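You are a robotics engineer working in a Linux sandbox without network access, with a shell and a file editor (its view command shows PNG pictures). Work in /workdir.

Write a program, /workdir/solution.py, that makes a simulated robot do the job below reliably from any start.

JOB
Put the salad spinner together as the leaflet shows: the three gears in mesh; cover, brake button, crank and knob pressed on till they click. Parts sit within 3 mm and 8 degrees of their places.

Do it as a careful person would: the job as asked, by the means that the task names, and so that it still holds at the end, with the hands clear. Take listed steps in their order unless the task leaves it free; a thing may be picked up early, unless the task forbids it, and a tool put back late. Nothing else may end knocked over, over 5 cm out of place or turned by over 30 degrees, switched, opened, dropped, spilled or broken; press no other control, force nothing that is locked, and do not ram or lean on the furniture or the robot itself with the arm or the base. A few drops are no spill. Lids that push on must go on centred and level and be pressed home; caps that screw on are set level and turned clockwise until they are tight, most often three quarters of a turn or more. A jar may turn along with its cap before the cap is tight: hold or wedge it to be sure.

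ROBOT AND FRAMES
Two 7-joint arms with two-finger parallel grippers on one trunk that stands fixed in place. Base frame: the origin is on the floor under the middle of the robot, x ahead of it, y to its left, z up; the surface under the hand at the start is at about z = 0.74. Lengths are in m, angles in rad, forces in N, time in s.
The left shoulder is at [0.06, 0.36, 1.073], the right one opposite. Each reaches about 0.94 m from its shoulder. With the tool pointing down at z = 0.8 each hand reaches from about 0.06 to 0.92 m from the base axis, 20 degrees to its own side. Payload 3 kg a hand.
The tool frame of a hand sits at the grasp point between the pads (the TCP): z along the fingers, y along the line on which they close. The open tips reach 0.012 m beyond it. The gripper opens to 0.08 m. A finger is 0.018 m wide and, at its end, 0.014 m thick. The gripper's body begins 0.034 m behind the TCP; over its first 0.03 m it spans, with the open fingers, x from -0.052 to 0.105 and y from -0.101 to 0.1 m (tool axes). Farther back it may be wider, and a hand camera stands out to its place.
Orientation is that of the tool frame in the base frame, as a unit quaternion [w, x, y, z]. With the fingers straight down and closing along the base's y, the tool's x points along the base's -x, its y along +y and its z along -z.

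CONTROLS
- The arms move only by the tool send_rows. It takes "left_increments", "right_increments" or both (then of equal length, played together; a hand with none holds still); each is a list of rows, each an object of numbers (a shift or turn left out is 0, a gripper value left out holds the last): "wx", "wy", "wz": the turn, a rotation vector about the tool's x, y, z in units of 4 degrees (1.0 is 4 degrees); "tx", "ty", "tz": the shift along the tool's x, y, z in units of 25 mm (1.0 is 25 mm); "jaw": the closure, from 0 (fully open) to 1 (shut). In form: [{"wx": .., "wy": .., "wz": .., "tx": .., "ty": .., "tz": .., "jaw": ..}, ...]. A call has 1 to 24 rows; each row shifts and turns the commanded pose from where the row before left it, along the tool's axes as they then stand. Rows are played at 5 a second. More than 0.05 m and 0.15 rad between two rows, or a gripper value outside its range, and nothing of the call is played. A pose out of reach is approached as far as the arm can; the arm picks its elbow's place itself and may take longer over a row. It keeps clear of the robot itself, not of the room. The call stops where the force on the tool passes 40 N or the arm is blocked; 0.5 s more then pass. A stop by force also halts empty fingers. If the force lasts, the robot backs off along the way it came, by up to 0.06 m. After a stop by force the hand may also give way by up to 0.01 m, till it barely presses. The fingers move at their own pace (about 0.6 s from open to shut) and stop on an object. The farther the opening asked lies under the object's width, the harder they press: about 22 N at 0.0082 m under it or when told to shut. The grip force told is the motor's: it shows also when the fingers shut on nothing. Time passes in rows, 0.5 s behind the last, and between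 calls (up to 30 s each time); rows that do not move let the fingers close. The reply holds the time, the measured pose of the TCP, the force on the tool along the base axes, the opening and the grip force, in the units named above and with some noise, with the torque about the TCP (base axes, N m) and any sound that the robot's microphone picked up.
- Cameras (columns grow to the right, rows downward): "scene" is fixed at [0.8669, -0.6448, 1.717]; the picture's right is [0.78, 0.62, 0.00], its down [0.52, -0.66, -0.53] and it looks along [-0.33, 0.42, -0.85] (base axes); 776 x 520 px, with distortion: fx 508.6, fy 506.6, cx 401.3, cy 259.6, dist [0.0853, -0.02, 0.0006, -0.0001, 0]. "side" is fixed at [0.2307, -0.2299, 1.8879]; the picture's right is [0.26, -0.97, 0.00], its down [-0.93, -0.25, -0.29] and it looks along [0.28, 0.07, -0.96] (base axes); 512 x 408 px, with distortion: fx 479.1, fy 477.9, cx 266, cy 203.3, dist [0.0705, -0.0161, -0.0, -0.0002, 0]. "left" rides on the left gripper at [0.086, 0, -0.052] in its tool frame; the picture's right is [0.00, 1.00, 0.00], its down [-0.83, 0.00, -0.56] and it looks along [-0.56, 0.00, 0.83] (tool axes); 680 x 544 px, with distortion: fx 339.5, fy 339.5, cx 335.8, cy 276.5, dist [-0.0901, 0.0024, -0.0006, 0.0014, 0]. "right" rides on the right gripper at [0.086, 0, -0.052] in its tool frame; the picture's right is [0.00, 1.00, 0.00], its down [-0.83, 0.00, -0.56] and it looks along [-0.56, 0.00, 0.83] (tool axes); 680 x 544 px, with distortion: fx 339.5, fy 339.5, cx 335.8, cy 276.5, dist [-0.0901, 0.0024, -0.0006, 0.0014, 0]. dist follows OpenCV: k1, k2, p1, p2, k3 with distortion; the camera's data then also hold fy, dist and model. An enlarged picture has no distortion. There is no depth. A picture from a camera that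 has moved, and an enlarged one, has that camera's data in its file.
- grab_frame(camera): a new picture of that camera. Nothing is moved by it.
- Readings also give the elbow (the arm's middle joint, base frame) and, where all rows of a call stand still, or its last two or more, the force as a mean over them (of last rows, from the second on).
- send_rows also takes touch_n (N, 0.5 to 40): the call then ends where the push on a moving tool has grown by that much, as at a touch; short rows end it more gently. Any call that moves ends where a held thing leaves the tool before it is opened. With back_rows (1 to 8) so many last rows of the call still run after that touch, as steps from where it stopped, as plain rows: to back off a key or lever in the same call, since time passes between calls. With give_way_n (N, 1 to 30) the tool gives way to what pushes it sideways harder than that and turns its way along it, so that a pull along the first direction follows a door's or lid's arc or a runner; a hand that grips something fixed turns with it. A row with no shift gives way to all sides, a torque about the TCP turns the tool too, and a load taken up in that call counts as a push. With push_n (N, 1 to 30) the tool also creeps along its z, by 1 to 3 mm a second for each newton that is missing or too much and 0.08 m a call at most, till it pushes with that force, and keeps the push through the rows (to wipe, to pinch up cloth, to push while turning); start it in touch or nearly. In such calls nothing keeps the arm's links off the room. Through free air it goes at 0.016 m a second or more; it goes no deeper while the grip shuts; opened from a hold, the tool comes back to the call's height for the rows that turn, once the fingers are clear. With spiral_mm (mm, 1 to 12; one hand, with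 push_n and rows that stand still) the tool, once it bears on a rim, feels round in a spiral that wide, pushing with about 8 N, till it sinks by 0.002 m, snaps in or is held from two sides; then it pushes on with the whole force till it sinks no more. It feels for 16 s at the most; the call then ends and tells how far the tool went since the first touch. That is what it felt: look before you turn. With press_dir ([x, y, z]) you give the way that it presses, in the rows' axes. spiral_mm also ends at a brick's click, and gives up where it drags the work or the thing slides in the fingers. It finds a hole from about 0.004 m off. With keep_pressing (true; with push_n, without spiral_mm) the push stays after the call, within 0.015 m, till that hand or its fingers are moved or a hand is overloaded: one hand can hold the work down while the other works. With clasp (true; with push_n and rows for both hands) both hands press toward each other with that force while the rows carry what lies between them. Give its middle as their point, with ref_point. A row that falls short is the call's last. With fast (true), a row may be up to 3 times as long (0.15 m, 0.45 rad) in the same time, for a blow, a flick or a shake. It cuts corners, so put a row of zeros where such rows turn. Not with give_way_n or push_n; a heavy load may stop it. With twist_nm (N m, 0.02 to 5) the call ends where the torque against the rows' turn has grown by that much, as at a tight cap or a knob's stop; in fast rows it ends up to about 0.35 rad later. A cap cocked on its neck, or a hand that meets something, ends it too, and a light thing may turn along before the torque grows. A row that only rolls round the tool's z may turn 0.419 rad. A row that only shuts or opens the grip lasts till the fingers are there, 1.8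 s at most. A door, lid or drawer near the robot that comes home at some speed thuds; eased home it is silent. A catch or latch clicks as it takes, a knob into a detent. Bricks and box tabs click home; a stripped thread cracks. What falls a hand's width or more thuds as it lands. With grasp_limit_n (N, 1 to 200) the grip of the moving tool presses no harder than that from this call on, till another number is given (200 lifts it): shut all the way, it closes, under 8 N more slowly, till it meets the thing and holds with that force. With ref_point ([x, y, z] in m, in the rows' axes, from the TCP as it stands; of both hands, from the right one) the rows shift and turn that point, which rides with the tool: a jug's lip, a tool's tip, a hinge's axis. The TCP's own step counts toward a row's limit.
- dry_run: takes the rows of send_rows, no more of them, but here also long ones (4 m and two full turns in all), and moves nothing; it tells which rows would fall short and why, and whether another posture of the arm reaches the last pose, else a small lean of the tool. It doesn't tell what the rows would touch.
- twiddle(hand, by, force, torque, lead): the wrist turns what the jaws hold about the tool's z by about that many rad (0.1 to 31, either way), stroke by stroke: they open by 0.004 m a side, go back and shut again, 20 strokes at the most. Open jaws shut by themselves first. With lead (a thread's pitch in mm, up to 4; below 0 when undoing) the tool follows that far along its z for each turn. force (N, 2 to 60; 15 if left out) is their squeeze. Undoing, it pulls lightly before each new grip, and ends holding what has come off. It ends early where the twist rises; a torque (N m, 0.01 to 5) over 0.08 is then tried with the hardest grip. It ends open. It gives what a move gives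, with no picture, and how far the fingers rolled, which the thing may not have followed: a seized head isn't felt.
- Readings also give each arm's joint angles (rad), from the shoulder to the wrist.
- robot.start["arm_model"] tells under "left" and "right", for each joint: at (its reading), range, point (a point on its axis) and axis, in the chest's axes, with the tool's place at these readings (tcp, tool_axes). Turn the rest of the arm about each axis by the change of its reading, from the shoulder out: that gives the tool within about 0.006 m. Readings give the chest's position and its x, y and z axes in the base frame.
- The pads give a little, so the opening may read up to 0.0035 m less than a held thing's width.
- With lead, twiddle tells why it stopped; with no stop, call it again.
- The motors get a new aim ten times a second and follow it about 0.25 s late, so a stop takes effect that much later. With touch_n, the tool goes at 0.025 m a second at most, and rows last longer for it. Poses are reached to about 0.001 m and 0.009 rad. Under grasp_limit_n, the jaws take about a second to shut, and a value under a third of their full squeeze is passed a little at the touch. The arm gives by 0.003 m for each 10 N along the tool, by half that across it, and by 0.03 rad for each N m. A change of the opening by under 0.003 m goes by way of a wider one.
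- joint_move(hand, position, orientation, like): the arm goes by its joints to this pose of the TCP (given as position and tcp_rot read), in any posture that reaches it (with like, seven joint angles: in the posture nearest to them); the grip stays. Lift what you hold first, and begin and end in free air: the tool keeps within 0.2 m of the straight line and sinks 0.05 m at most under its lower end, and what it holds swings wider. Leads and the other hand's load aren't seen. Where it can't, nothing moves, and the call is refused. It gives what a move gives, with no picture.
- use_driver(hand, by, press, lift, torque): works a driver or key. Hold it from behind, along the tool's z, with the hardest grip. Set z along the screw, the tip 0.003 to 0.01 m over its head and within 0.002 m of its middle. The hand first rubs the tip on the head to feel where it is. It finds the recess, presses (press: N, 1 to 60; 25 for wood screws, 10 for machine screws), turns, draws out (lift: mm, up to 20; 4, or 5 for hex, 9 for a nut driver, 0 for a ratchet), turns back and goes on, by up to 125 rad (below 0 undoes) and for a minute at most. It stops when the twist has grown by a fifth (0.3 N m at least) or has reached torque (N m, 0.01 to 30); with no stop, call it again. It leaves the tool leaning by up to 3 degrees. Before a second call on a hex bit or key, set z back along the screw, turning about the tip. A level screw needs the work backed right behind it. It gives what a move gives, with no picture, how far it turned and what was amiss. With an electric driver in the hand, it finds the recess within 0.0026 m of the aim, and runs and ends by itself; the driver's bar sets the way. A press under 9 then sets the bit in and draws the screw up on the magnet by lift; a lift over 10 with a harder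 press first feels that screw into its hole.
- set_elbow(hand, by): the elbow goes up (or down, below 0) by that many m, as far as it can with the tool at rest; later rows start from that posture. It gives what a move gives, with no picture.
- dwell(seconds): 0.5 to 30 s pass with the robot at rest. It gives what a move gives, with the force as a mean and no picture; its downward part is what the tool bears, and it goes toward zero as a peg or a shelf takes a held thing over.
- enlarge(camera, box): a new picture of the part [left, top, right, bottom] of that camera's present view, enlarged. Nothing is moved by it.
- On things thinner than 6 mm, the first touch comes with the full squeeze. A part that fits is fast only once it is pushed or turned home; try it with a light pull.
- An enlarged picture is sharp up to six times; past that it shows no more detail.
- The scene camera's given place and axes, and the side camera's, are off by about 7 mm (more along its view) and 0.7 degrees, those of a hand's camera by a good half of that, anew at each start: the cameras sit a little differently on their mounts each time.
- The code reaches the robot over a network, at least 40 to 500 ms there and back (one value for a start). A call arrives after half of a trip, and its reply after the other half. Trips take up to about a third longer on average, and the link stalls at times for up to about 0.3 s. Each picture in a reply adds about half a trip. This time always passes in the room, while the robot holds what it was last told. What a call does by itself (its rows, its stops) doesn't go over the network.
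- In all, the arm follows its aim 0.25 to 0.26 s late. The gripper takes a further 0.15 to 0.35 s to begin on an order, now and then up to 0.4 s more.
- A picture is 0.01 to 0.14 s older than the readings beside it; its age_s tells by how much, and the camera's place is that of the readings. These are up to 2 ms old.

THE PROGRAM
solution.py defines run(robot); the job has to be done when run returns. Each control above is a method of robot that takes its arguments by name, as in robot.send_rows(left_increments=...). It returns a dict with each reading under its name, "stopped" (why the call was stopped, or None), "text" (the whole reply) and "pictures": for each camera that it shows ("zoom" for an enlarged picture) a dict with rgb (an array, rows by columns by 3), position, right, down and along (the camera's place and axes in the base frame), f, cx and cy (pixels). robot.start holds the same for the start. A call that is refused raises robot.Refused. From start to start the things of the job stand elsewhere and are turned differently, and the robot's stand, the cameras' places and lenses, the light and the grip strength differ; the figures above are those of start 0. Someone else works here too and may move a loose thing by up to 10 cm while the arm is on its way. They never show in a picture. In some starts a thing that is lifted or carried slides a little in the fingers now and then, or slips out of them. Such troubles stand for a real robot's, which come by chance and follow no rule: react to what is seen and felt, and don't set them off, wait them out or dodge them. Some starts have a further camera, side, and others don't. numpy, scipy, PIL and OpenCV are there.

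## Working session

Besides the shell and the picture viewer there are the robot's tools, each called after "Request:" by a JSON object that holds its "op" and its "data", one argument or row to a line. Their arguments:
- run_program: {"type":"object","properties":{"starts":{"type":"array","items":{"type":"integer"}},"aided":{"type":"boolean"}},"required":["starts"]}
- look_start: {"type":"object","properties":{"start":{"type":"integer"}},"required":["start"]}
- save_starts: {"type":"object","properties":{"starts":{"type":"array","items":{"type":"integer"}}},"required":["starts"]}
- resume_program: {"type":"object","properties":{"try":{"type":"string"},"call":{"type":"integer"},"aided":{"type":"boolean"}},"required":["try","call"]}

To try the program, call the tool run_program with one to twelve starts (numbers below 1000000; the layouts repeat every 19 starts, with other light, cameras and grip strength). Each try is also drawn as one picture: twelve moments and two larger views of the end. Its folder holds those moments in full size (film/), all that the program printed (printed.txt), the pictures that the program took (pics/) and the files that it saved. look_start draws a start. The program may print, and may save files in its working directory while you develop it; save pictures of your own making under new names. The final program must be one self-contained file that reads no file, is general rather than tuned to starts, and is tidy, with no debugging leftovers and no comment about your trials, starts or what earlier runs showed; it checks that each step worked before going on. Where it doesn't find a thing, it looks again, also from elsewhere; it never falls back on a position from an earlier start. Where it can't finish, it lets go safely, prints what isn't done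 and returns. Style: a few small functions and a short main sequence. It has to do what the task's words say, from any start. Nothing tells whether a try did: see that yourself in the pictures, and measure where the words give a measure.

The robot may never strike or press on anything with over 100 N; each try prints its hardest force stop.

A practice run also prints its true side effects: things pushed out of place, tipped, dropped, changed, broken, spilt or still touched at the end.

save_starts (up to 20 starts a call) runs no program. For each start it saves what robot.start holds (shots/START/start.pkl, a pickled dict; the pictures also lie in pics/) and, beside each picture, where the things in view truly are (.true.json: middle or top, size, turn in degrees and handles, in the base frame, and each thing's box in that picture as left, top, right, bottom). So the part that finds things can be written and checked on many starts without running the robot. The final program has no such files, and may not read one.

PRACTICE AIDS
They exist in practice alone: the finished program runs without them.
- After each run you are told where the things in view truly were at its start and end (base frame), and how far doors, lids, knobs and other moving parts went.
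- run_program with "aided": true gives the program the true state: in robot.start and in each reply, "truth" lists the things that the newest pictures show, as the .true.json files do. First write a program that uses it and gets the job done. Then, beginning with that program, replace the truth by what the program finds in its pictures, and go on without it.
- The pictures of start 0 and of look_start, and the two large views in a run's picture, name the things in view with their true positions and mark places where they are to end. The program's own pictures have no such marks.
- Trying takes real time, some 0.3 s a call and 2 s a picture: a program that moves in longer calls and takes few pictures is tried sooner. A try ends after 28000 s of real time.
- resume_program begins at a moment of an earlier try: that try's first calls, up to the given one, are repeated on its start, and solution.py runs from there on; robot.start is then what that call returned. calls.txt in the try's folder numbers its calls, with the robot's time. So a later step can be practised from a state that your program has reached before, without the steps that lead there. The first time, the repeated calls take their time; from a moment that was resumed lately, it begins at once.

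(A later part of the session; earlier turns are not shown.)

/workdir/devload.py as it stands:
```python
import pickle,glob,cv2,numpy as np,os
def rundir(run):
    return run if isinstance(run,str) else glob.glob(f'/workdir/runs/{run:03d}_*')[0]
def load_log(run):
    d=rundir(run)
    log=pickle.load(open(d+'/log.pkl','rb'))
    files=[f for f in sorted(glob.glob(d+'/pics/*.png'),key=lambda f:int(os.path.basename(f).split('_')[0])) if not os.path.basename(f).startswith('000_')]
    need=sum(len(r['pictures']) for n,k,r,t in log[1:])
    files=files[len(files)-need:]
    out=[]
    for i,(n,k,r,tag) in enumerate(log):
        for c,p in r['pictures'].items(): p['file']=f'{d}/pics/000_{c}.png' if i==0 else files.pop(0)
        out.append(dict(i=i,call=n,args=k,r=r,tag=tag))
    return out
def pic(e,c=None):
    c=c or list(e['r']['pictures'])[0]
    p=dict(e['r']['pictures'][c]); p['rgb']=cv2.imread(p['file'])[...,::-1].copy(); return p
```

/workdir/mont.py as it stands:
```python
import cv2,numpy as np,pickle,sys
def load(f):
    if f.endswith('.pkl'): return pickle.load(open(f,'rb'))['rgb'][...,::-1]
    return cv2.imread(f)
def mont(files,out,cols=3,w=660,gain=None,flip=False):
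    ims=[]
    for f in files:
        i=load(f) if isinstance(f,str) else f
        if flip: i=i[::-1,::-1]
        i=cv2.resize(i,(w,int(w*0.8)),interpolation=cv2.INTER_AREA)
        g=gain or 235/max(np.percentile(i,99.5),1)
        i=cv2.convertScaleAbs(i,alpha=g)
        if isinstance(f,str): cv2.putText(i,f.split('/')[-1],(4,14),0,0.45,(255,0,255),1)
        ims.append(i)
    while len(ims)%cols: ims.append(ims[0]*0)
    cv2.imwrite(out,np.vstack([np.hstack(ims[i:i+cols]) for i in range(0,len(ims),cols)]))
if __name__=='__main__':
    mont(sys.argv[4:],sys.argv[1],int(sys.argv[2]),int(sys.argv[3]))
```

View /workdir/v/a.png

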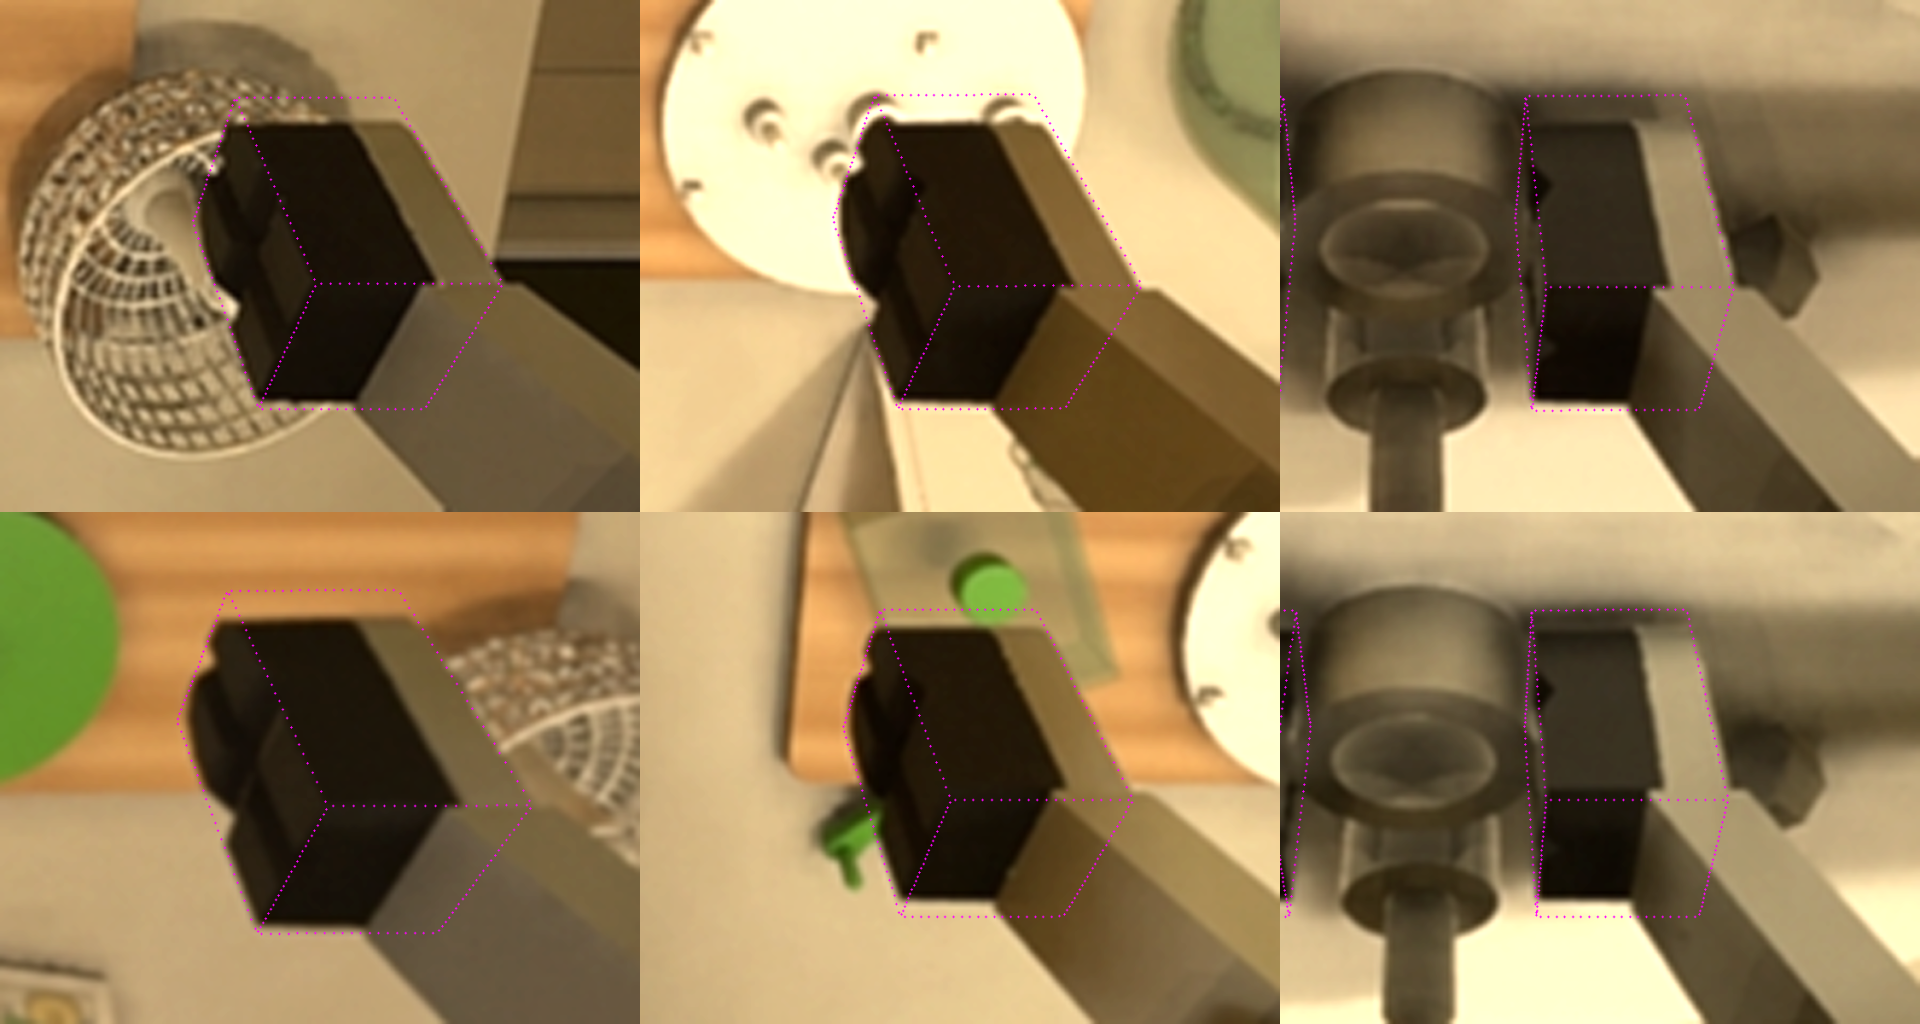

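```bash
cd /workdir && ls && wc -l src/*.py dev.py exp1.py exp2.py
```

```text
M5.pkl
M5b.pkl
MT7.pkl
build.py
dev.py
devload.py
devlog.py
dimfit.py
dims.py
exp1.py
exp2.py
lib0.py
mont.py
pics
runs
shots
solution.py
src
start0
summ.py
t1.py
t2.py
t3.py
t4.py
t5.py
t6.py
t7.py
v
   74 src/a_geometry.py
   87 src/b_shape.py
  144 src/c_fit.py
   56 src/d_parts.py
   96 src/e_arm.py
   30 dev.py
  111 exp1.py
   53 exp2.py
  651 total
```

```bash
cd /workdir && cat src/a_geometry.py src/b_shape.py src/d_parts.py
```

```text
"""Assembles the salad spinner in the leaflet's order.

Every part is described by a small solid model. The hand cameras find a part by fitting the model's
edges to enlarged pictures: on the table, again in the fingers, and once more in its place.
Poses are 4 x 4 matrices in the base frame; a part's origin is the middle of its foot, z up.
"""
import itertools

import cv2
import numpy as np
from scipy.spatial.transform import Rotation

MM = 0.001
DEG = np.pi / 180
UP = np.array([0.0, 0.0, 1.0])


# ---------------------------------------------------------------- poses

def pose(shift=(0, 0, 0), turn=(0, 0, 0)):
    """The pose with this shift and this rotation vector."""
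    T = np.eye(4)
    T[:3, :3] = cv2.Rodrigues(np.array(turn, float))[0]
    T[:3, 3] = shift
    return T


def spin(angle):
    return pose(turn=(0, 0, angle))


def rise(height):
    return pose((0, 0, height))


def inv(T):
    out = np.eye(4)
    out[:3, :3] = T[:3, :3].T
    out[:3, 3] = -T[:3, :3].T @ T[:3, 3]
    return out


def apply(T, points):
    return np.asarray(points, float) @ T[:3, :3].T + T[:3, 3]


def unit(v):
    return v / np.maximum(np.linalg.norm(v, axis=-1, keepdims=True), 1e-12)


def turn_of(T):
    return Rotation.from_matrix(T[:3, :3]).as_rotvec()


def yaw_of(T):
    return np.arctan2(T[1, 0] - T[0, 1], T[0, 0] + T[1, 1])


def angle_between(a, b):
    return np.arccos(np.clip(unit(a) @ unit(b), -1, 1))


def tilt_of(T):
    return angle_between(T[:3, 2], UP)


def distance(A, B):
    return np.linalg.norm(A[:3, 3] - B[:3, 3])


def wrap(angle, period=2 * np.pi):
    return (angle + period / 2) % period - period / 2


# ---------------------------------------------------------------- solid models

def loft(outlines, heights, at=(0, 0), turn=0.0):
    """A convex solid from outlines (mm, anticlockwise) stacked at these heights."""
    rings = [np.c_[np.array(o, float), np.full(len(o), z)] for o, z in zip(outlines, heights)]
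    return apply(pose((*at, 0), (0, 0, turn)), rings) * MM


def lathe(profile, at=(0, 0), sides=40):
    """A round or regular solid from (height, radius to the flats) pairs."""
    a = (np.arange(sides) + 0.5) * 2 * np.pi / sides
    ring = np.c_[np.cos(a), np.sin(a)] / np.cos(np.pi / sides) ** (1 if sides < 9 else 0.33)
    return loft([ring * r for _, r in profile], [z for z, _ in profile], at)


def block(x0, x1, y0, y1, z0, z1):
    return loft([[(x0, y0), (x1, y0), (x1, y1), (x0, y1)]] * 2, (z0, z1))


def edges_of(solid):
    """Every edge of a solid as (one end, other end, normal of one face, normal of the other)."""
    ahead = np.roll(solid, -1, 1)
    if len(solid) == 1:
        up = np.broadcast_to(UP, solid.shape)
        return np.stack([solid, ahead, up, unit(np.cross(UP, ahead - solid)) * 1e-3 + up * 1e-3], 2).reshape(-1, 4, 3)
    sides = unit(np.cross(ahead[1:] - solid[:-1], solid[1:] - ahead[:-1]))
    cap = np.broadcast_to(UP, (1, *solid.shape[1:]))
    level = np.stack([solid, ahead, np.concatenate([-cap, sides]), np.concatenate([sides, cap])], 2)
    steep = np.stack([solid[:-1], solid[1:], np.roll(sides, 1, 1), sides], 2)
    return np.concatenate([level.reshape(-1, 4, 3), steep.reshape(-1, 4, 3)])


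class Shape:
    """Convex solids, plus lines (rims of holes, wires) and clear solids, which hide nothing."""

    def __init__(self, solids, lines=(), clear=(), step=1.0):
        self.solids = list(solids)
        self.bodies = self.solids + list(clear)
        groups = [edges_of(s) for s in (*self.bodies, *lines)]
        edges = np.concatenate(groups)
        glass = np.concatenate([np.full(len(g), i >= len(self.solids)) for i, g in enumerate(groups)])
        length = np.linalg.norm(edges[:, 1] - edges[:, 0], axis=1)
        count = np.maximum(np.rint(length / (step * MM)), length > 0.1 * MM).astype(int)
        self.index = np.repeat(np.arange(len(edges)), count)
        self.share = np.concatenate([(np.arange(n) + 0.5) / max(n, 1) for n in count])[:, None]
        e = edges[self.index]
        self.points = e[:, 0] + self.share * (e[:, 1] - e[:, 0])
        self.tangents = unit(e[:, 1] - e[:, 0])
        self.normals = e[:, 2:]
        self.crease = (e[:, 2] * e[:, 3]).sum(1) < np.cos(25 * DEG)
        self.glass = glass[self.index]
        self.hulls = [self.hull(s) for s in self.solids]
        corners = np.concatenate([s.reshape(-1, 3) for s in self.bodies])
        self.middle = (corners.min(0) + corners.max(0)) / 2
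        self.radius = np.linalg.norm(corners - self.middle, axis=1).max()
        self.corners = corners

    @staticmethod
    def hull(solid):
        corners = solid.reshape(-1, 3)
        normals = np.unique(edges_of(solid)[:, 2:].reshape(-1, 3).round(4), axis=0)
        middle = (corners.min(0) + corners.max(0)) / 2
        reach = np.linalg.norm(corners - middle, axis=1).max()
        return normals, (corners @ normals.T).max(0) - 0.12 * MM, middle, reach

    def hides(self, points, eye):
        """Which points cannot be seen from the eye (all in the shape's frame)."""
        rays = eye - points
        way = unit(rays)
        hidden = np.zeros(len(points), bool)
        for normals, offsets, middle, reach in self.hulls:
            near = np.flatnonzero(~hidden & (np.linalg.norm(np.cross(middle - points, way), axis=1) < reach))
            slope = rays[near] @ normals.T
            cut = (offsets - points[near] @ normals.T) / np.where(np.abs(slope) < 1e-9, 1e-9, slope)
            enter = np.where(slope <= -1e-9, cut, 0).max(1, initial=0)
            hidden[near] = enter < np.where(slope > -1e-9, cut, 1).min(1, initial=1)
        return hidden

    def seen(self, eye):
        """Indices of the edge points that show from the eye, and whether each lies on an outline."""
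        facing = np.einsum('nkj,nj->nk', self.normals, eye - self.points) > 0
        outline = facing[:, 0] != facing[:, 1]
        shown = np.flatnonzero(outline | self.crease & (facing[:, 0] | self.glass))
        shown = shown[~self.hides(self.points[shown], eye)]
        return shown, outline[shown]


# ---------------------------------------------------------------- the parts (measures in mm)

SQUARE = np.array([(-1, -1), (1, -1), (1, 1), (-1, 1)])
IDLER_AT, LARGE_AT, SOCKET_AT = (15.8, 19.08), (46, 0), (-54, 0)


def toothed(count, phase):
    """A gear's body and its teeth, which are bevelled on both faces."""
    pitch = 1.1 * count
    root, tip = pitch - 3.05, pitch + 1.87
    full = [(root, -1.6), (pitch, -1.33), (tip, -0.42), (tip, 0.42), (pitch, 1.33), (root, 1.6)]
    ridge = [(x, y) for y, xs in ((-0.15, (root, pitch, tip - 0.9)), (0.15, (tip - 0.9, pitch, root))) for x in xs]
    teeth = [loft([ridge, full, full, ridge], (0, 1.55, 7.45, 9), turn=phase * DEG + 2 * np.pi * k / count)
             for k in range(count)]
    return [lathe([(0, pitch - 2.75), (9, pitch - 2.75)]), *teeth]


def circle(height, radius, at=(0, 0), sides=96):
    return lathe([(height, radius)], at, sides)


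def lid_shape():
    solids = [lathe([(6.1, 87), (9.4, 87)], sides=96), lathe([(9.4, 11), (19.9, 11)]),
              lathe([(9.4, 9), (17.75, 9)], SOCKET_AT)]
    for at in (IDLER_AT, LARGE_AT):
        solids += [lathe([(9.4, 8), (19.9, 8)], at, 32), lathe([(19.9, 3.43), (28.2, 3.43), (31, 1.9)], at, 20)]
    for x, y in SQUARE:
        clip = [SQUARE * 3.66, SQUARE * 3.66, SQUARE * 2.5 - (1.2 * x, 1.2 * y)]
        solids.append(loft(clip, (9.4, 12.9, 16.4), (28 + 45.8 * x, 34.77 * y)))
    return Shape(solids, [circle(19.9, 6.75, sides=24), circle(17.75, 6.2, SOCKET_AT, 24)], step=2)


SHAPES = {
    'bowl': Shape([lathe([(4.5, 16), (7.7, 16)]), lathe([(7.7, 4.8), (13, 4.8), (17.8, 2.1)], sides=20)],
                  [circle(87.75, 84.95), circle(87.75, 81.9), circle(0.6, 53.5), circle(0.6, 60.3)], step=2.5),
    'basket': Shape([lathe([(9, 10.9), (57.5, 10.9)]), lathe([(57.5, 7.9), (64.2, 7.9), (67.8, 5.8)], sides=6)],
                    [circle(64, 74.05), circle(64, 71.62)], step=2),
    'disc': Shape([lathe([(7.9, 68.9), (10.75, 68.9)], sides=96), lathe([(10.75, 14.65), (13.4, 14.65)]),
                   lathe([(13.4, 6.3), (34.3, 6.3), (35, 5.3)], sides=24),
                   lathe([(35, 3.5), (42.5, 3.5), (45.7, 2.2)], sides=4)], step=1.5),
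    'lid': lid_shape(),
    'small gear': Shape(toothed(10, 14.37), [circle(z, 3.96, sides=4) for z in (0, 9)], step=0.8),
    'idler gear': Shape(toothed(12, 5.37), [circle(z, 3.8, sides=24) for z in (0, 9)], step=0.8),
    'large gear': Shape([*toothed(20, 8.13), lathe([(9, 6.43), (28.7, 6.43), (29.1, 5.7)], sides=24),
                         lathe([(29.1, 3.93), (37.7, 3.93), (40.1, 2.4)], sides=4)]),
    'cover': Shape([lathe([(27.05, 12.05), (37, 12.05), (38.1, 11.2)], (-12.1, 0))], [circle(27.05, 7.3, (18, 0), 24)],
                   [block(-52.45, 52.45, -41.42, 41.42, 0, 27.05)], step=2),
    'button': Shape([lathe([(0, 4.05), (1.5, 4.8), (8.36, 4.8)], sides=24),
                     lathe([(8.36, 10.85), (20, 10.85), (22.1, 8.8)])], step=0.8),
    'crank': Shape([lathe([(0, 11), (12.8, 11)]), block(0, 36, -7.5, 7.5, 0, 7.4), lathe([(0, 9), (8.26, 9)], (36, 0), 32),
                    lathe([(8.26, 3.9), (23.8, 3.9), (25.85, 2.1)], (36, 0), 20)],
                   [circle(z, 4.34, sides=4) for z in (0, 12.8)]),
    'knob': Shape([lathe([(0, 10), (3.7, 12), (24.9, 12), (27.7, 9.4)])], step=0.8),
}
```

```bash
cd /workdir && cat src/c_fit.py src/e_arm.py dev.py devlog.py devload.py build.py mont.py
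```

```text
# ---------------------------------------------------------------- pictures and edge fitting

class View:
    """A hand camera's picture. Its pose follows the arm's calibration of the camera's mount."""

    def __init__(self, picture, arm):
        self.rgb = np.ascontiguousarray(picture['rgb'])
        self.f, self.centre = picture['f'], np.array([picture['cx'], picture['cy']])
        self.size = np.array(self.rgb.shape[1::-1])
        self.image = np.log(cv2.GaussianBlur(self.rgb.astype(np.float32), (0, 0), 1.0) + 20)
        self.arm, self.tool = arm, arm.tool.copy()
        axes = np.column_stack([picture[k] for k in ('right', 'down', 'along')])
        self.tool[:3, :3] = Rotation.from_matrix(axes @ MOUNT[:3, :3].T).as_matrix()
        self.covers = [(finger_shape(arm.opening), self.tool)]
        self.fields = {}

    @property
    def T(self):
        return self.tool @ self.arm.mount

    def project(self, points):
        local = apply(inv(self.T), points)
        return self.centre + self.f * local[..., :2] / np.maximum(local[..., 2:], 1e-3)

    def ray(self, pixels):
        flat = (np.asarray(pixels, float) - self.centre) / self.f
        return np.concatenate([flat, np.ones_like(flat[..., :1])], -1) @ self.T[:3, :3].T

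    def on_plane(self, pixels, height):
        rays = self.ray(pixels)
        return self.T[:3, 3] + rays * (height - self.T[2, 3]) / np.minimum(rays[..., 2:], -1e-3)

    def inside(self, pixels, margin=3):
        return ((pixels > margin) & (pixels < self.size - 1 - margin)).all(-1)

    def scale(self, point):
        """Pixels to a metre at this point."""
        return self.f / apply(inv(self.T), point)[..., 2]

    def visible(self, points):
        shown = self.inside(self.project(points))
        for shape, T in self.covers:
            shown[shown] = ~shape.hides(apply(inv(T), points[shown]), apply(inv(T), self.T[:3, 3]))
        return shown


def edge_field(image, faint=0.02):
    """For each pixel, the direction across its edge as a vector of twice the angle, 1 long if the edge is clear."""
    image = cv2.GaussianBlur(image, (0, 0), 0.8)
    gx, gy = (cv2.Sobel(image, cv2.CV_32F, *d, scale=1 / 8) for d in ((1, 0), (0, 1)))
    field = np.stack([(gx * gx - gy * gy).sum(2), 2 * (gx * gy).sum(2)], -1)
    strength = np.linalg.norm(field, axis=2, keepdims=True) ** 0.5
    return field / (strength * (strength + faint) + 1e-9)


def sample(image, pixels):
    pixels = pixels.astype(np.float32)
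    return cv2.remap(image, pixels[..., 0], pixels[..., 1], cv2.INTER_LINEAR, borderMode=cv2.BORDER_REPLICATE)


def model_edges(shape, T, view):
    """The shape's visible edge points: indices, places, pixels and normals in the picture."""
    index, _ = shape.seen(apply(inv(T), view.T[:3, 3]))
    points = apply(T, shape.points[index])
    pixels = view.project(points)
    along = view.project(points + shape.tangents[index] @ T[:3, :3].T * 1e-4) - pixels
    keep = view.visible(points) & (np.linalg.norm(along, axis=1) > 0.25e-4 * view.scale(points))
    return index[keep], points[keep], pixels[keep], unit(along[keep])[:, ::-1] * (1, -1)


def nearest_edges(view, pixels, normals, spread):
    """For each pixel, how far along its normal the likeliest picture edge lies, and how clear it is."""
    steps = np.arange(-int(2.5 * spread) - 3, int(2.5 * spread) + 4)
    line = pixels[:, None] + steps[:, None] * normals[:, None]
    beside = normals[:, None, ::-1] * (1.5, -1.5)
    profile = sum(sample(view.image, line + k * beside) for k in (-1, 0, 1)) / 3
    slope = np.linalg.norm(profile[:, 2:] - profile[:, :-2], axis=2) / 2
    before, here, after = slope[:, :-2], slope[:, 1:-1], slope[:, 2:]
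    clear = np.where((here >= before) & (here > after), here ** 2 / (here ** 2 + 0.025 ** 2), 0)
    best = np.argmax(clear * here ** 0.25 * np.exp(-0.5 * (steps[2:-2] / spread) ** 2), 1)
    pick = np.arange(len(pixels)), best
    bend = np.minimum(before[pick] - 2 * here[pick] + after[pick], -1e-6)
    return steps[2:-2][best] + np.clip((before[pick] - after[pick]) / (2 * bend), -0.5, 0.5), clear[pick]


def best_shift(view, pixels, normals, reach, cell):
    """The shift (up to reach, in steps of cell pixels) that lays the edge points best on the picture, and its score."""
    if cell not in view.fields:
        view.fields[cell] = edge_field(cv2.resize(view.image, None, fx=1 / cell, fy=1 / cell, interpolation=cv2.INTER_AREA))
    cells = ((pixels + 0.5) // cell).astype(int)
    low, size, steps = cells.min(0), np.ptp(cells, axis=0) + 1, int(reach / cell) + 1
    template = np.zeros((size[1], size[0], 2), np.float32)
    x, y = normals.T
    np.add.at(template, tuple((cells - low).T[::-1]), np.c_[x * x - y * y, 2 * x * y] / len(cells))
    window = cv2.warpAffine(view.fields[cell], np.c_[np.eye(2), steps - low], tuple(int(n) for n in size + 2 * steps))
    _, score, _, at = cv2.minMaxLoc(cv2.matchTemplate(window, template, cv2.TM_CCORR))
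    return (np.array(at) - steps) * cell, score


def pixel_motion(view, points, normals):
    """How a shift of each point moves its pixel along the normal."""
    local = apply(inv(view.T), points)
    flat = local[:, :2] / local[:, 2:]
    return np.c_[normals, -(normals * flat).sum(1)] * (view.f / local[:, 2:]) @ view.T[:3, :3].T


def edge_fit(shape, T, view, reach, spread):
    """Normal equations for a step of the shape's pose and of the camera's mount, and the share of edges found."""
    _, points, pixels, normals = model_edges(shape, T, view)
    if len(points) < 8:
        return np.zeros((12, 12)), np.zeros(12), 0.0
    scale = view.scale(points.mean(0))
    width = max(1.2, spread * scale)
    shift = best_shift(view, pixels, normals, reach * scale, max(2, int(width / 1.5)))[0] if reach else np.zeros(2)
    offset, clear = nearest_edges(view, pixels + shift, normals, width)
    moved = pixel_motion(view, points, normals)
    local = moved @ view.T[:3, :3]
    J = np.c_[moved, np.cross(points - T[:3, 3], moved), -local, -np.cross(apply(inv(view.T), points), local)]
    weight = clear / (1 + (offset / (0.6 * width)) ** 2) ** 2 * 40 / len(points) / (0.5 + 0.05 * MM * scale) ** 2
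    found = np.mean(clear ** 0.5 * (np.abs(offset) < 1 + 0.15 * MM * scale))
    return J.T @ (J * weight[:, None]), J.T @ (weight * (offset + normals @ shift)), found


def refine(shape, T, views, reach=0.0, doubt=(30, 30, 30, 20, 20, 20), calibrate=False):
    """Fits the pose T to the pictures' edges; returns it with the share of the edges found.

    reach: how far to look for the shape as a whole. doubt: how far T may be off, in mm and degrees.
    """
    start, arm = T, views[0].arm
    stiff = 1 / (np.array([*doubt, 3, 3, 6, 0.5, 0.5, 0.5]) * np.tile(np.repeat([MM, DEG], 3), 2)) ** 2
    free = slice(12 if calibrate else 6)
    wide = 0.8 * MM + shape.radius / 35
    rounds = [(reach, wide), (reach / 2, wide), *((0, s) for s in np.geomspace(wide, 0.3 * MM, 6)), (0, 0.3 * MM)]
    for far, spread in rounds:
        H, b, found = (sum(x) for x in zip(*(edge_fit(shape, T, view, far, spread) for view in views)))
        mount = inv(MOUNT) @ arm.mount
        off = np.r_[T[:3, 3] - start[:3, 3], turn_of(T @ inv(start)), mount[:3, 3], turn_of(mount)]
        step = np.linalg.solve((H + np.diag(stiff))[free, free], (b - stiff * off)[free])
        T = pose(T[:3, 3] + step[:3], step[3:6]) @ pose(turn=turn_of(T))
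        if calibrate:
            arm.mount = arm.mount @ pose(step[6:9], step[9:])
    return T, found / len(views)


# ---------------------------------------------------------------- the arms

DOWN = pose(turn=(0, np.pi, 0))
MOUNT = pose((0.086, 0, -0.052), (0, -34.21 * DEG, 0)) @ spin(90 * DEG)
PAD = 3.5 * MM


def finger_shape(opening):
    g = opening / 2 / MM - 0.6
    boxes = [(-10, 10, g, g + 16, -7, 12.6), (-11.5, 11.5, g, g + 28, -40, -7)]
    return Shape([block(x0, x1, *sorted((s * y0, s * y1)), z0, z1) for x0, x1, y0, y1, z0, z1 in boxes for s in (1, -1)], step=50)


def eased(rows):
    """Shares of a move's way, one for each row; the move would take so many rows at full speed."""
    for count in itertools.count(1):
        steps = np.minimum(1, (np.minimum(np.arange(count), np.arange(count)[::-1]) + 1) / 3)
        if steps.sum() >= rows:
            return np.cumsum(steps) / steps.sum()


class Arm:
    def __init__(self, robot, side):
        self.robot, self.side = robot, side
        self.sign = 1 if side == 'left' else -1
        self.shoulder = np.array(robot.start['chest position']) + robot.start['arm_model'][side]['point'][0]
        self.mount = MOUNT
        self.lens = robot.start['pictures'][side]
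        self.read(robot.start)

    def read(self, reply):
        w, x, y, z = reply[self.side + '_tcp_rot']
        self.tool = pose(reply[self.side + '_position'], Rotation.from_quat([x, y, z, w]).as_rotvec())
        self.opening = reply[self.side + '_opening']
        self.force = np.array(reply.get(self.side + '_mean force', reply[self.side + '_wrist_force']))
        self.stopped, self.text = reply['stopped'], reply['text']

    def heading(self, T):
        """The tool's turn about the vertical, counted within the range that the wrist allows."""
        x, y, _ = T[:3, 3] - self.shoulder
        middle = np.arctan2(y, x) - self.sign * 45 * DEG
        return middle + wrap(yaw_of(T @ DOWN) - middle)

    def between(self, A, B, shares):
        """Poses on the straight way from A to B, which turns through the wrist's range."""
        ends = np.array([[*T[:3, 3], self.heading(T), *turn_of(spin(-self.heading(T)) @ T @ DOWN)] for T in (A, B)])
        steps = ends[0] + np.outer(shares, ends[1] - ends[0])
        return [pose(s[:3], (0, 0, s[3])) @ pose(turn=s[4:]) @ DOWN for s in steps]

    def rows(self, poses):
        steps = [inv(A) @ B for A, B in zip([self.tool, *poses], poses)]
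        return [dict(zip(('tx', 'ty', 'tz', 'wx', 'wy', 'wz'), map(float, [*S[:3, 3] / 0.025, *turn_of(S) / (4 * DEG)])))
                for S in steps]

    def send(self, rows, **options):
        """Plays the rows; tells whether they ran to their end."""
        for first in range(0, len(rows), 24):
            self.read(self.robot.send_rows(**{self.side + '_increments': rows[first:first + 24]}, **options))
            if self.stopped:
                return False
        return True

    def line(self, A, B, speed):
        turn = abs(self.heading(B) - self.heading(A)) + angle_between(A[:3, 2], B[:3, 2])
        return self.between(A, B, eased(5 * max(distance(A, B) / speed, turn / min(0.7, 8 * speed))))

    def move(self, *goals, speed=0.24, **options):
        poses = [T for A, B in zip([self.tool, *goals], goals) for T in self.line(A, B, speed)]
        return self.send(self.rows(poses), **options)

    def settle(self, goal, within=0.4 * MM):
        """Small corrections till the measured pose is at the goal."""
        for _ in range(4):
            if distance(self.tool, goal) < within and np.linalg.norm(turn_of(inv(goal) @ self.tool)) < 0.4 * DEG:
                break
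            self.move(goal, speed=0.01)

    def open(self, width):
        self.send([{'jaw': float(np.clip(1 - width / 0.08, 0, 1))}])

    def picture(self, point, radius):
        """An enlarged picture of the ball with this middle and radius."""
        x, y, depth = apply(inv(self.tool @ self.mount), point)
        f, (height, width) = self.lens['f'], self.lens['rgb'].shape[:2]
        half = np.clip(f * radius * np.hypot(np.hypot(x, y), depth) / depth ** 2, height / 12, height / 2 - 1)
        half = half * np.array([width / height, 1])
        middle = np.clip([self.lens['cx'] + f * x / depth, self.lens['cy'] + f * y / depth], half, (width, height) - half)
        reply = self.robot.enlarge(camera=self.side, box=[int(v) for v in (*middle - half, *middle + half)])
        return View(reply['pictures']['zoom'], self)

    def viewpoint(self, point, heading, elevation, away):
        """The tool's pose from which the camera looks at the point."""
        T = pose(point, (0, 0, heading)) @ pose(turn=(0, elevation - 55.79 * DEG, 0)) @ DOWN
        return T @ pose(-apply(MOUNT, (0, 0, away)))


import sys,pickle,os,glob,time
for f in sorted(glob.glob('/workdir/src/[a-y]_*.py'),key=lambda f:'abdcefghijklmnopqrstuvwxyz'.index(os.path.basename(f)[0])): exec(compile(open(f).read(),f,'exec'))
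from devload import *
from mont import mont
np.set_printoptions(precision=2,suppress=True,linewidth=200)
NAMES={'lid':'spinner lid','disc':'drive disc','bowl':'spinner bowl','basket':'spinner basket','small gear':'small gear','idler gear':'idler gear','large gear':'large gear','cover':'gear cover','button':'brake button','knob':'spinner knob','crank':'spinner crank','leaflet':'spinner leaflet'}
def S(T): return f'{T[:3,3]*1000} yaw {yaw_of(T)/DEG:.1f} tilt {tilt_of(T)/DEG:.2f}'
class FakeRobot:
    def __init__(s,start): s.start=start
class Run:
    def __init__(s,d):
        s.dir=d; s.A=load_log(d); st=dict(s.A[0]['r']); st['pictures']={c:pic(s.A[0],c) for c in ('left','right')}
        s.arms={k:Arm(FakeRobot(st),k) for k in ('left','right')}
        s.truth={}
        for e in s.A:
            for t in e['r'].get('truth',[]): s.truth.setdefault(t['name'],t)
    def view(s,i):
        e=s.A[i]; side=e['args']['camera']; j=i
        while side+'_position' not in s.A[j]['r']: j-=1
        a=s.arms[side]; a.read(s.A[j]['r']); v=View(pic(e),a); v.i=i; return v
    def views(s,tag,side=None): return [s.view(e['i']) for e in s.A if e['tag']==tag and e['call']=='enlarge' and side in(None,e['args']['camera'])]
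    def pose(s,n):
        t=s.truth[NAMES[n]]; T=pose((*t['centre'][:2],t['foot_top_z'][0]),(0,0,t['yaw']*DEG))
        return T@pose((-.017,0,0)) if n=='crank' else T
def runs(n): return sorted(glob.glob(f'/workdir/runs/{n:03d}_*'))
def overlay(view,items,r=7):
    im=view.rgb[...,::-1].copy(); im=cv2.convertScaleAbs(im,alpha=235/np.percentile(im,99.5))
    for sh,T in items:
        for u in model_edges(sh,T,view)[2]: cv2.circle(im,tuple(np.rint(u*8).astype(int)),r,(255,0,255),-1,cv2.LINE_AA,3)
    return im
class Logged:
    """dev only: keeps all replies"""
    def __init__(s,robot):
        s._r=robot; s.start=robot.start; s.Refused=robot.Refused; s.log=[('start',{},s._strip(robot.start),None)]; s.tag=None
    def _strip(s,r):
        q={k:v for k,v in r.items() if k!='pictures'}
        q['pictures']={c:{k:v for k,v in p.items() if k!='rgb'} for c,p in r.get('pictures',{}).items()}
        return q
    def __getattr__(s,n):
        f=getattr(s._r,n)
        def g(**k):
            r=f(**k); s.log.append((n,k,s._strip(r),s.tag)); return r
        return g
    def save(s):
        import pickle; pickle.dump(s.log,open('log.pkl','wb'))
import pickle,glob,cv2,numpy as np,os
def rundir(run):
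    return run if isinstance(run,str) else glob.glob(f'/workdir/runs/{run:03d}_*')[0]
def load_log(run):
    d=rundir(run)
    log=pickle.load(open(d+'/log.pkl','rb'))
    files=[f for f in sorted(glob.glob(d+'/pics/*.png'),key=lambda f:int(os.path.basename(f).split('_')[0])) if not os.path.basename(f).startswith('000_')]
    need=sum(len(r['pictures']) for n,k,r,t in log[1:])
    files=files[len(files)-need:]
    out=[]
    for i,(n,k,r,tag) in enumerate(log):
        for c,p in r['pictures'].items(): p['file']=f'{d}/pics/000_{c}.png' if i==0 else files.pop(0)
        out.append(dict(i=i,call=n,args=k,r=r,tag=tag))
    return out
def pic(e,c=None):
    c=c or list(e['r']['pictures'])[0]
    p=dict(e['r']['pictures'][c]); p['rgb']=cv2.imread(p['file'])[...,::-1].copy(); return p
import sys,glob
# usage: build.py files...  (concatenates into solution.py)
open('/workdir/solution.py','w').write(''.join(open('/workdir/'+f).read() for f in sys.argv[1:]).rstrip()+'\n')
import cv2,numpy as np,pickle,sys
def load(f):
    if f.endswith('.pkl'): return pickle.load(open(f,'rb'))['rgb'][...,::-1]
    return cv2.imread(f)
def mont(files,out,cols=3,w=660,gain=None,flip=False):
    ims=[]
    for f in files:
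        i=load(f) if isinstance(f,str) else f
        if flip: i=i[::-1,::-1]
        i=cv2.resize(i,(w,int(w*0.8)),interpolation=cv2.INTER_AREA)
        g=gain or 235/max(np.percentile(i,99.5),1)
        i=cv2.convertScaleAbs(i,alpha=g)
        if isinstance(f,str): cv2.putText(i,f.split('/')[-1],(4,14),0,0.45,(255,0,255),1)
        ims.append(i)
    while len(ims)%cols: ims.append(ims[0]*0)
    cv2.imwrite(out,np.vstack([np.hstack(ims[i:i+cols]) for i in range(0,len(ims),cols)]))
if __name__=='__main__':
    mont(sys.argv[4:],sys.argv[1],int(sys.argv[2]),int(sys.argv[3]))
```

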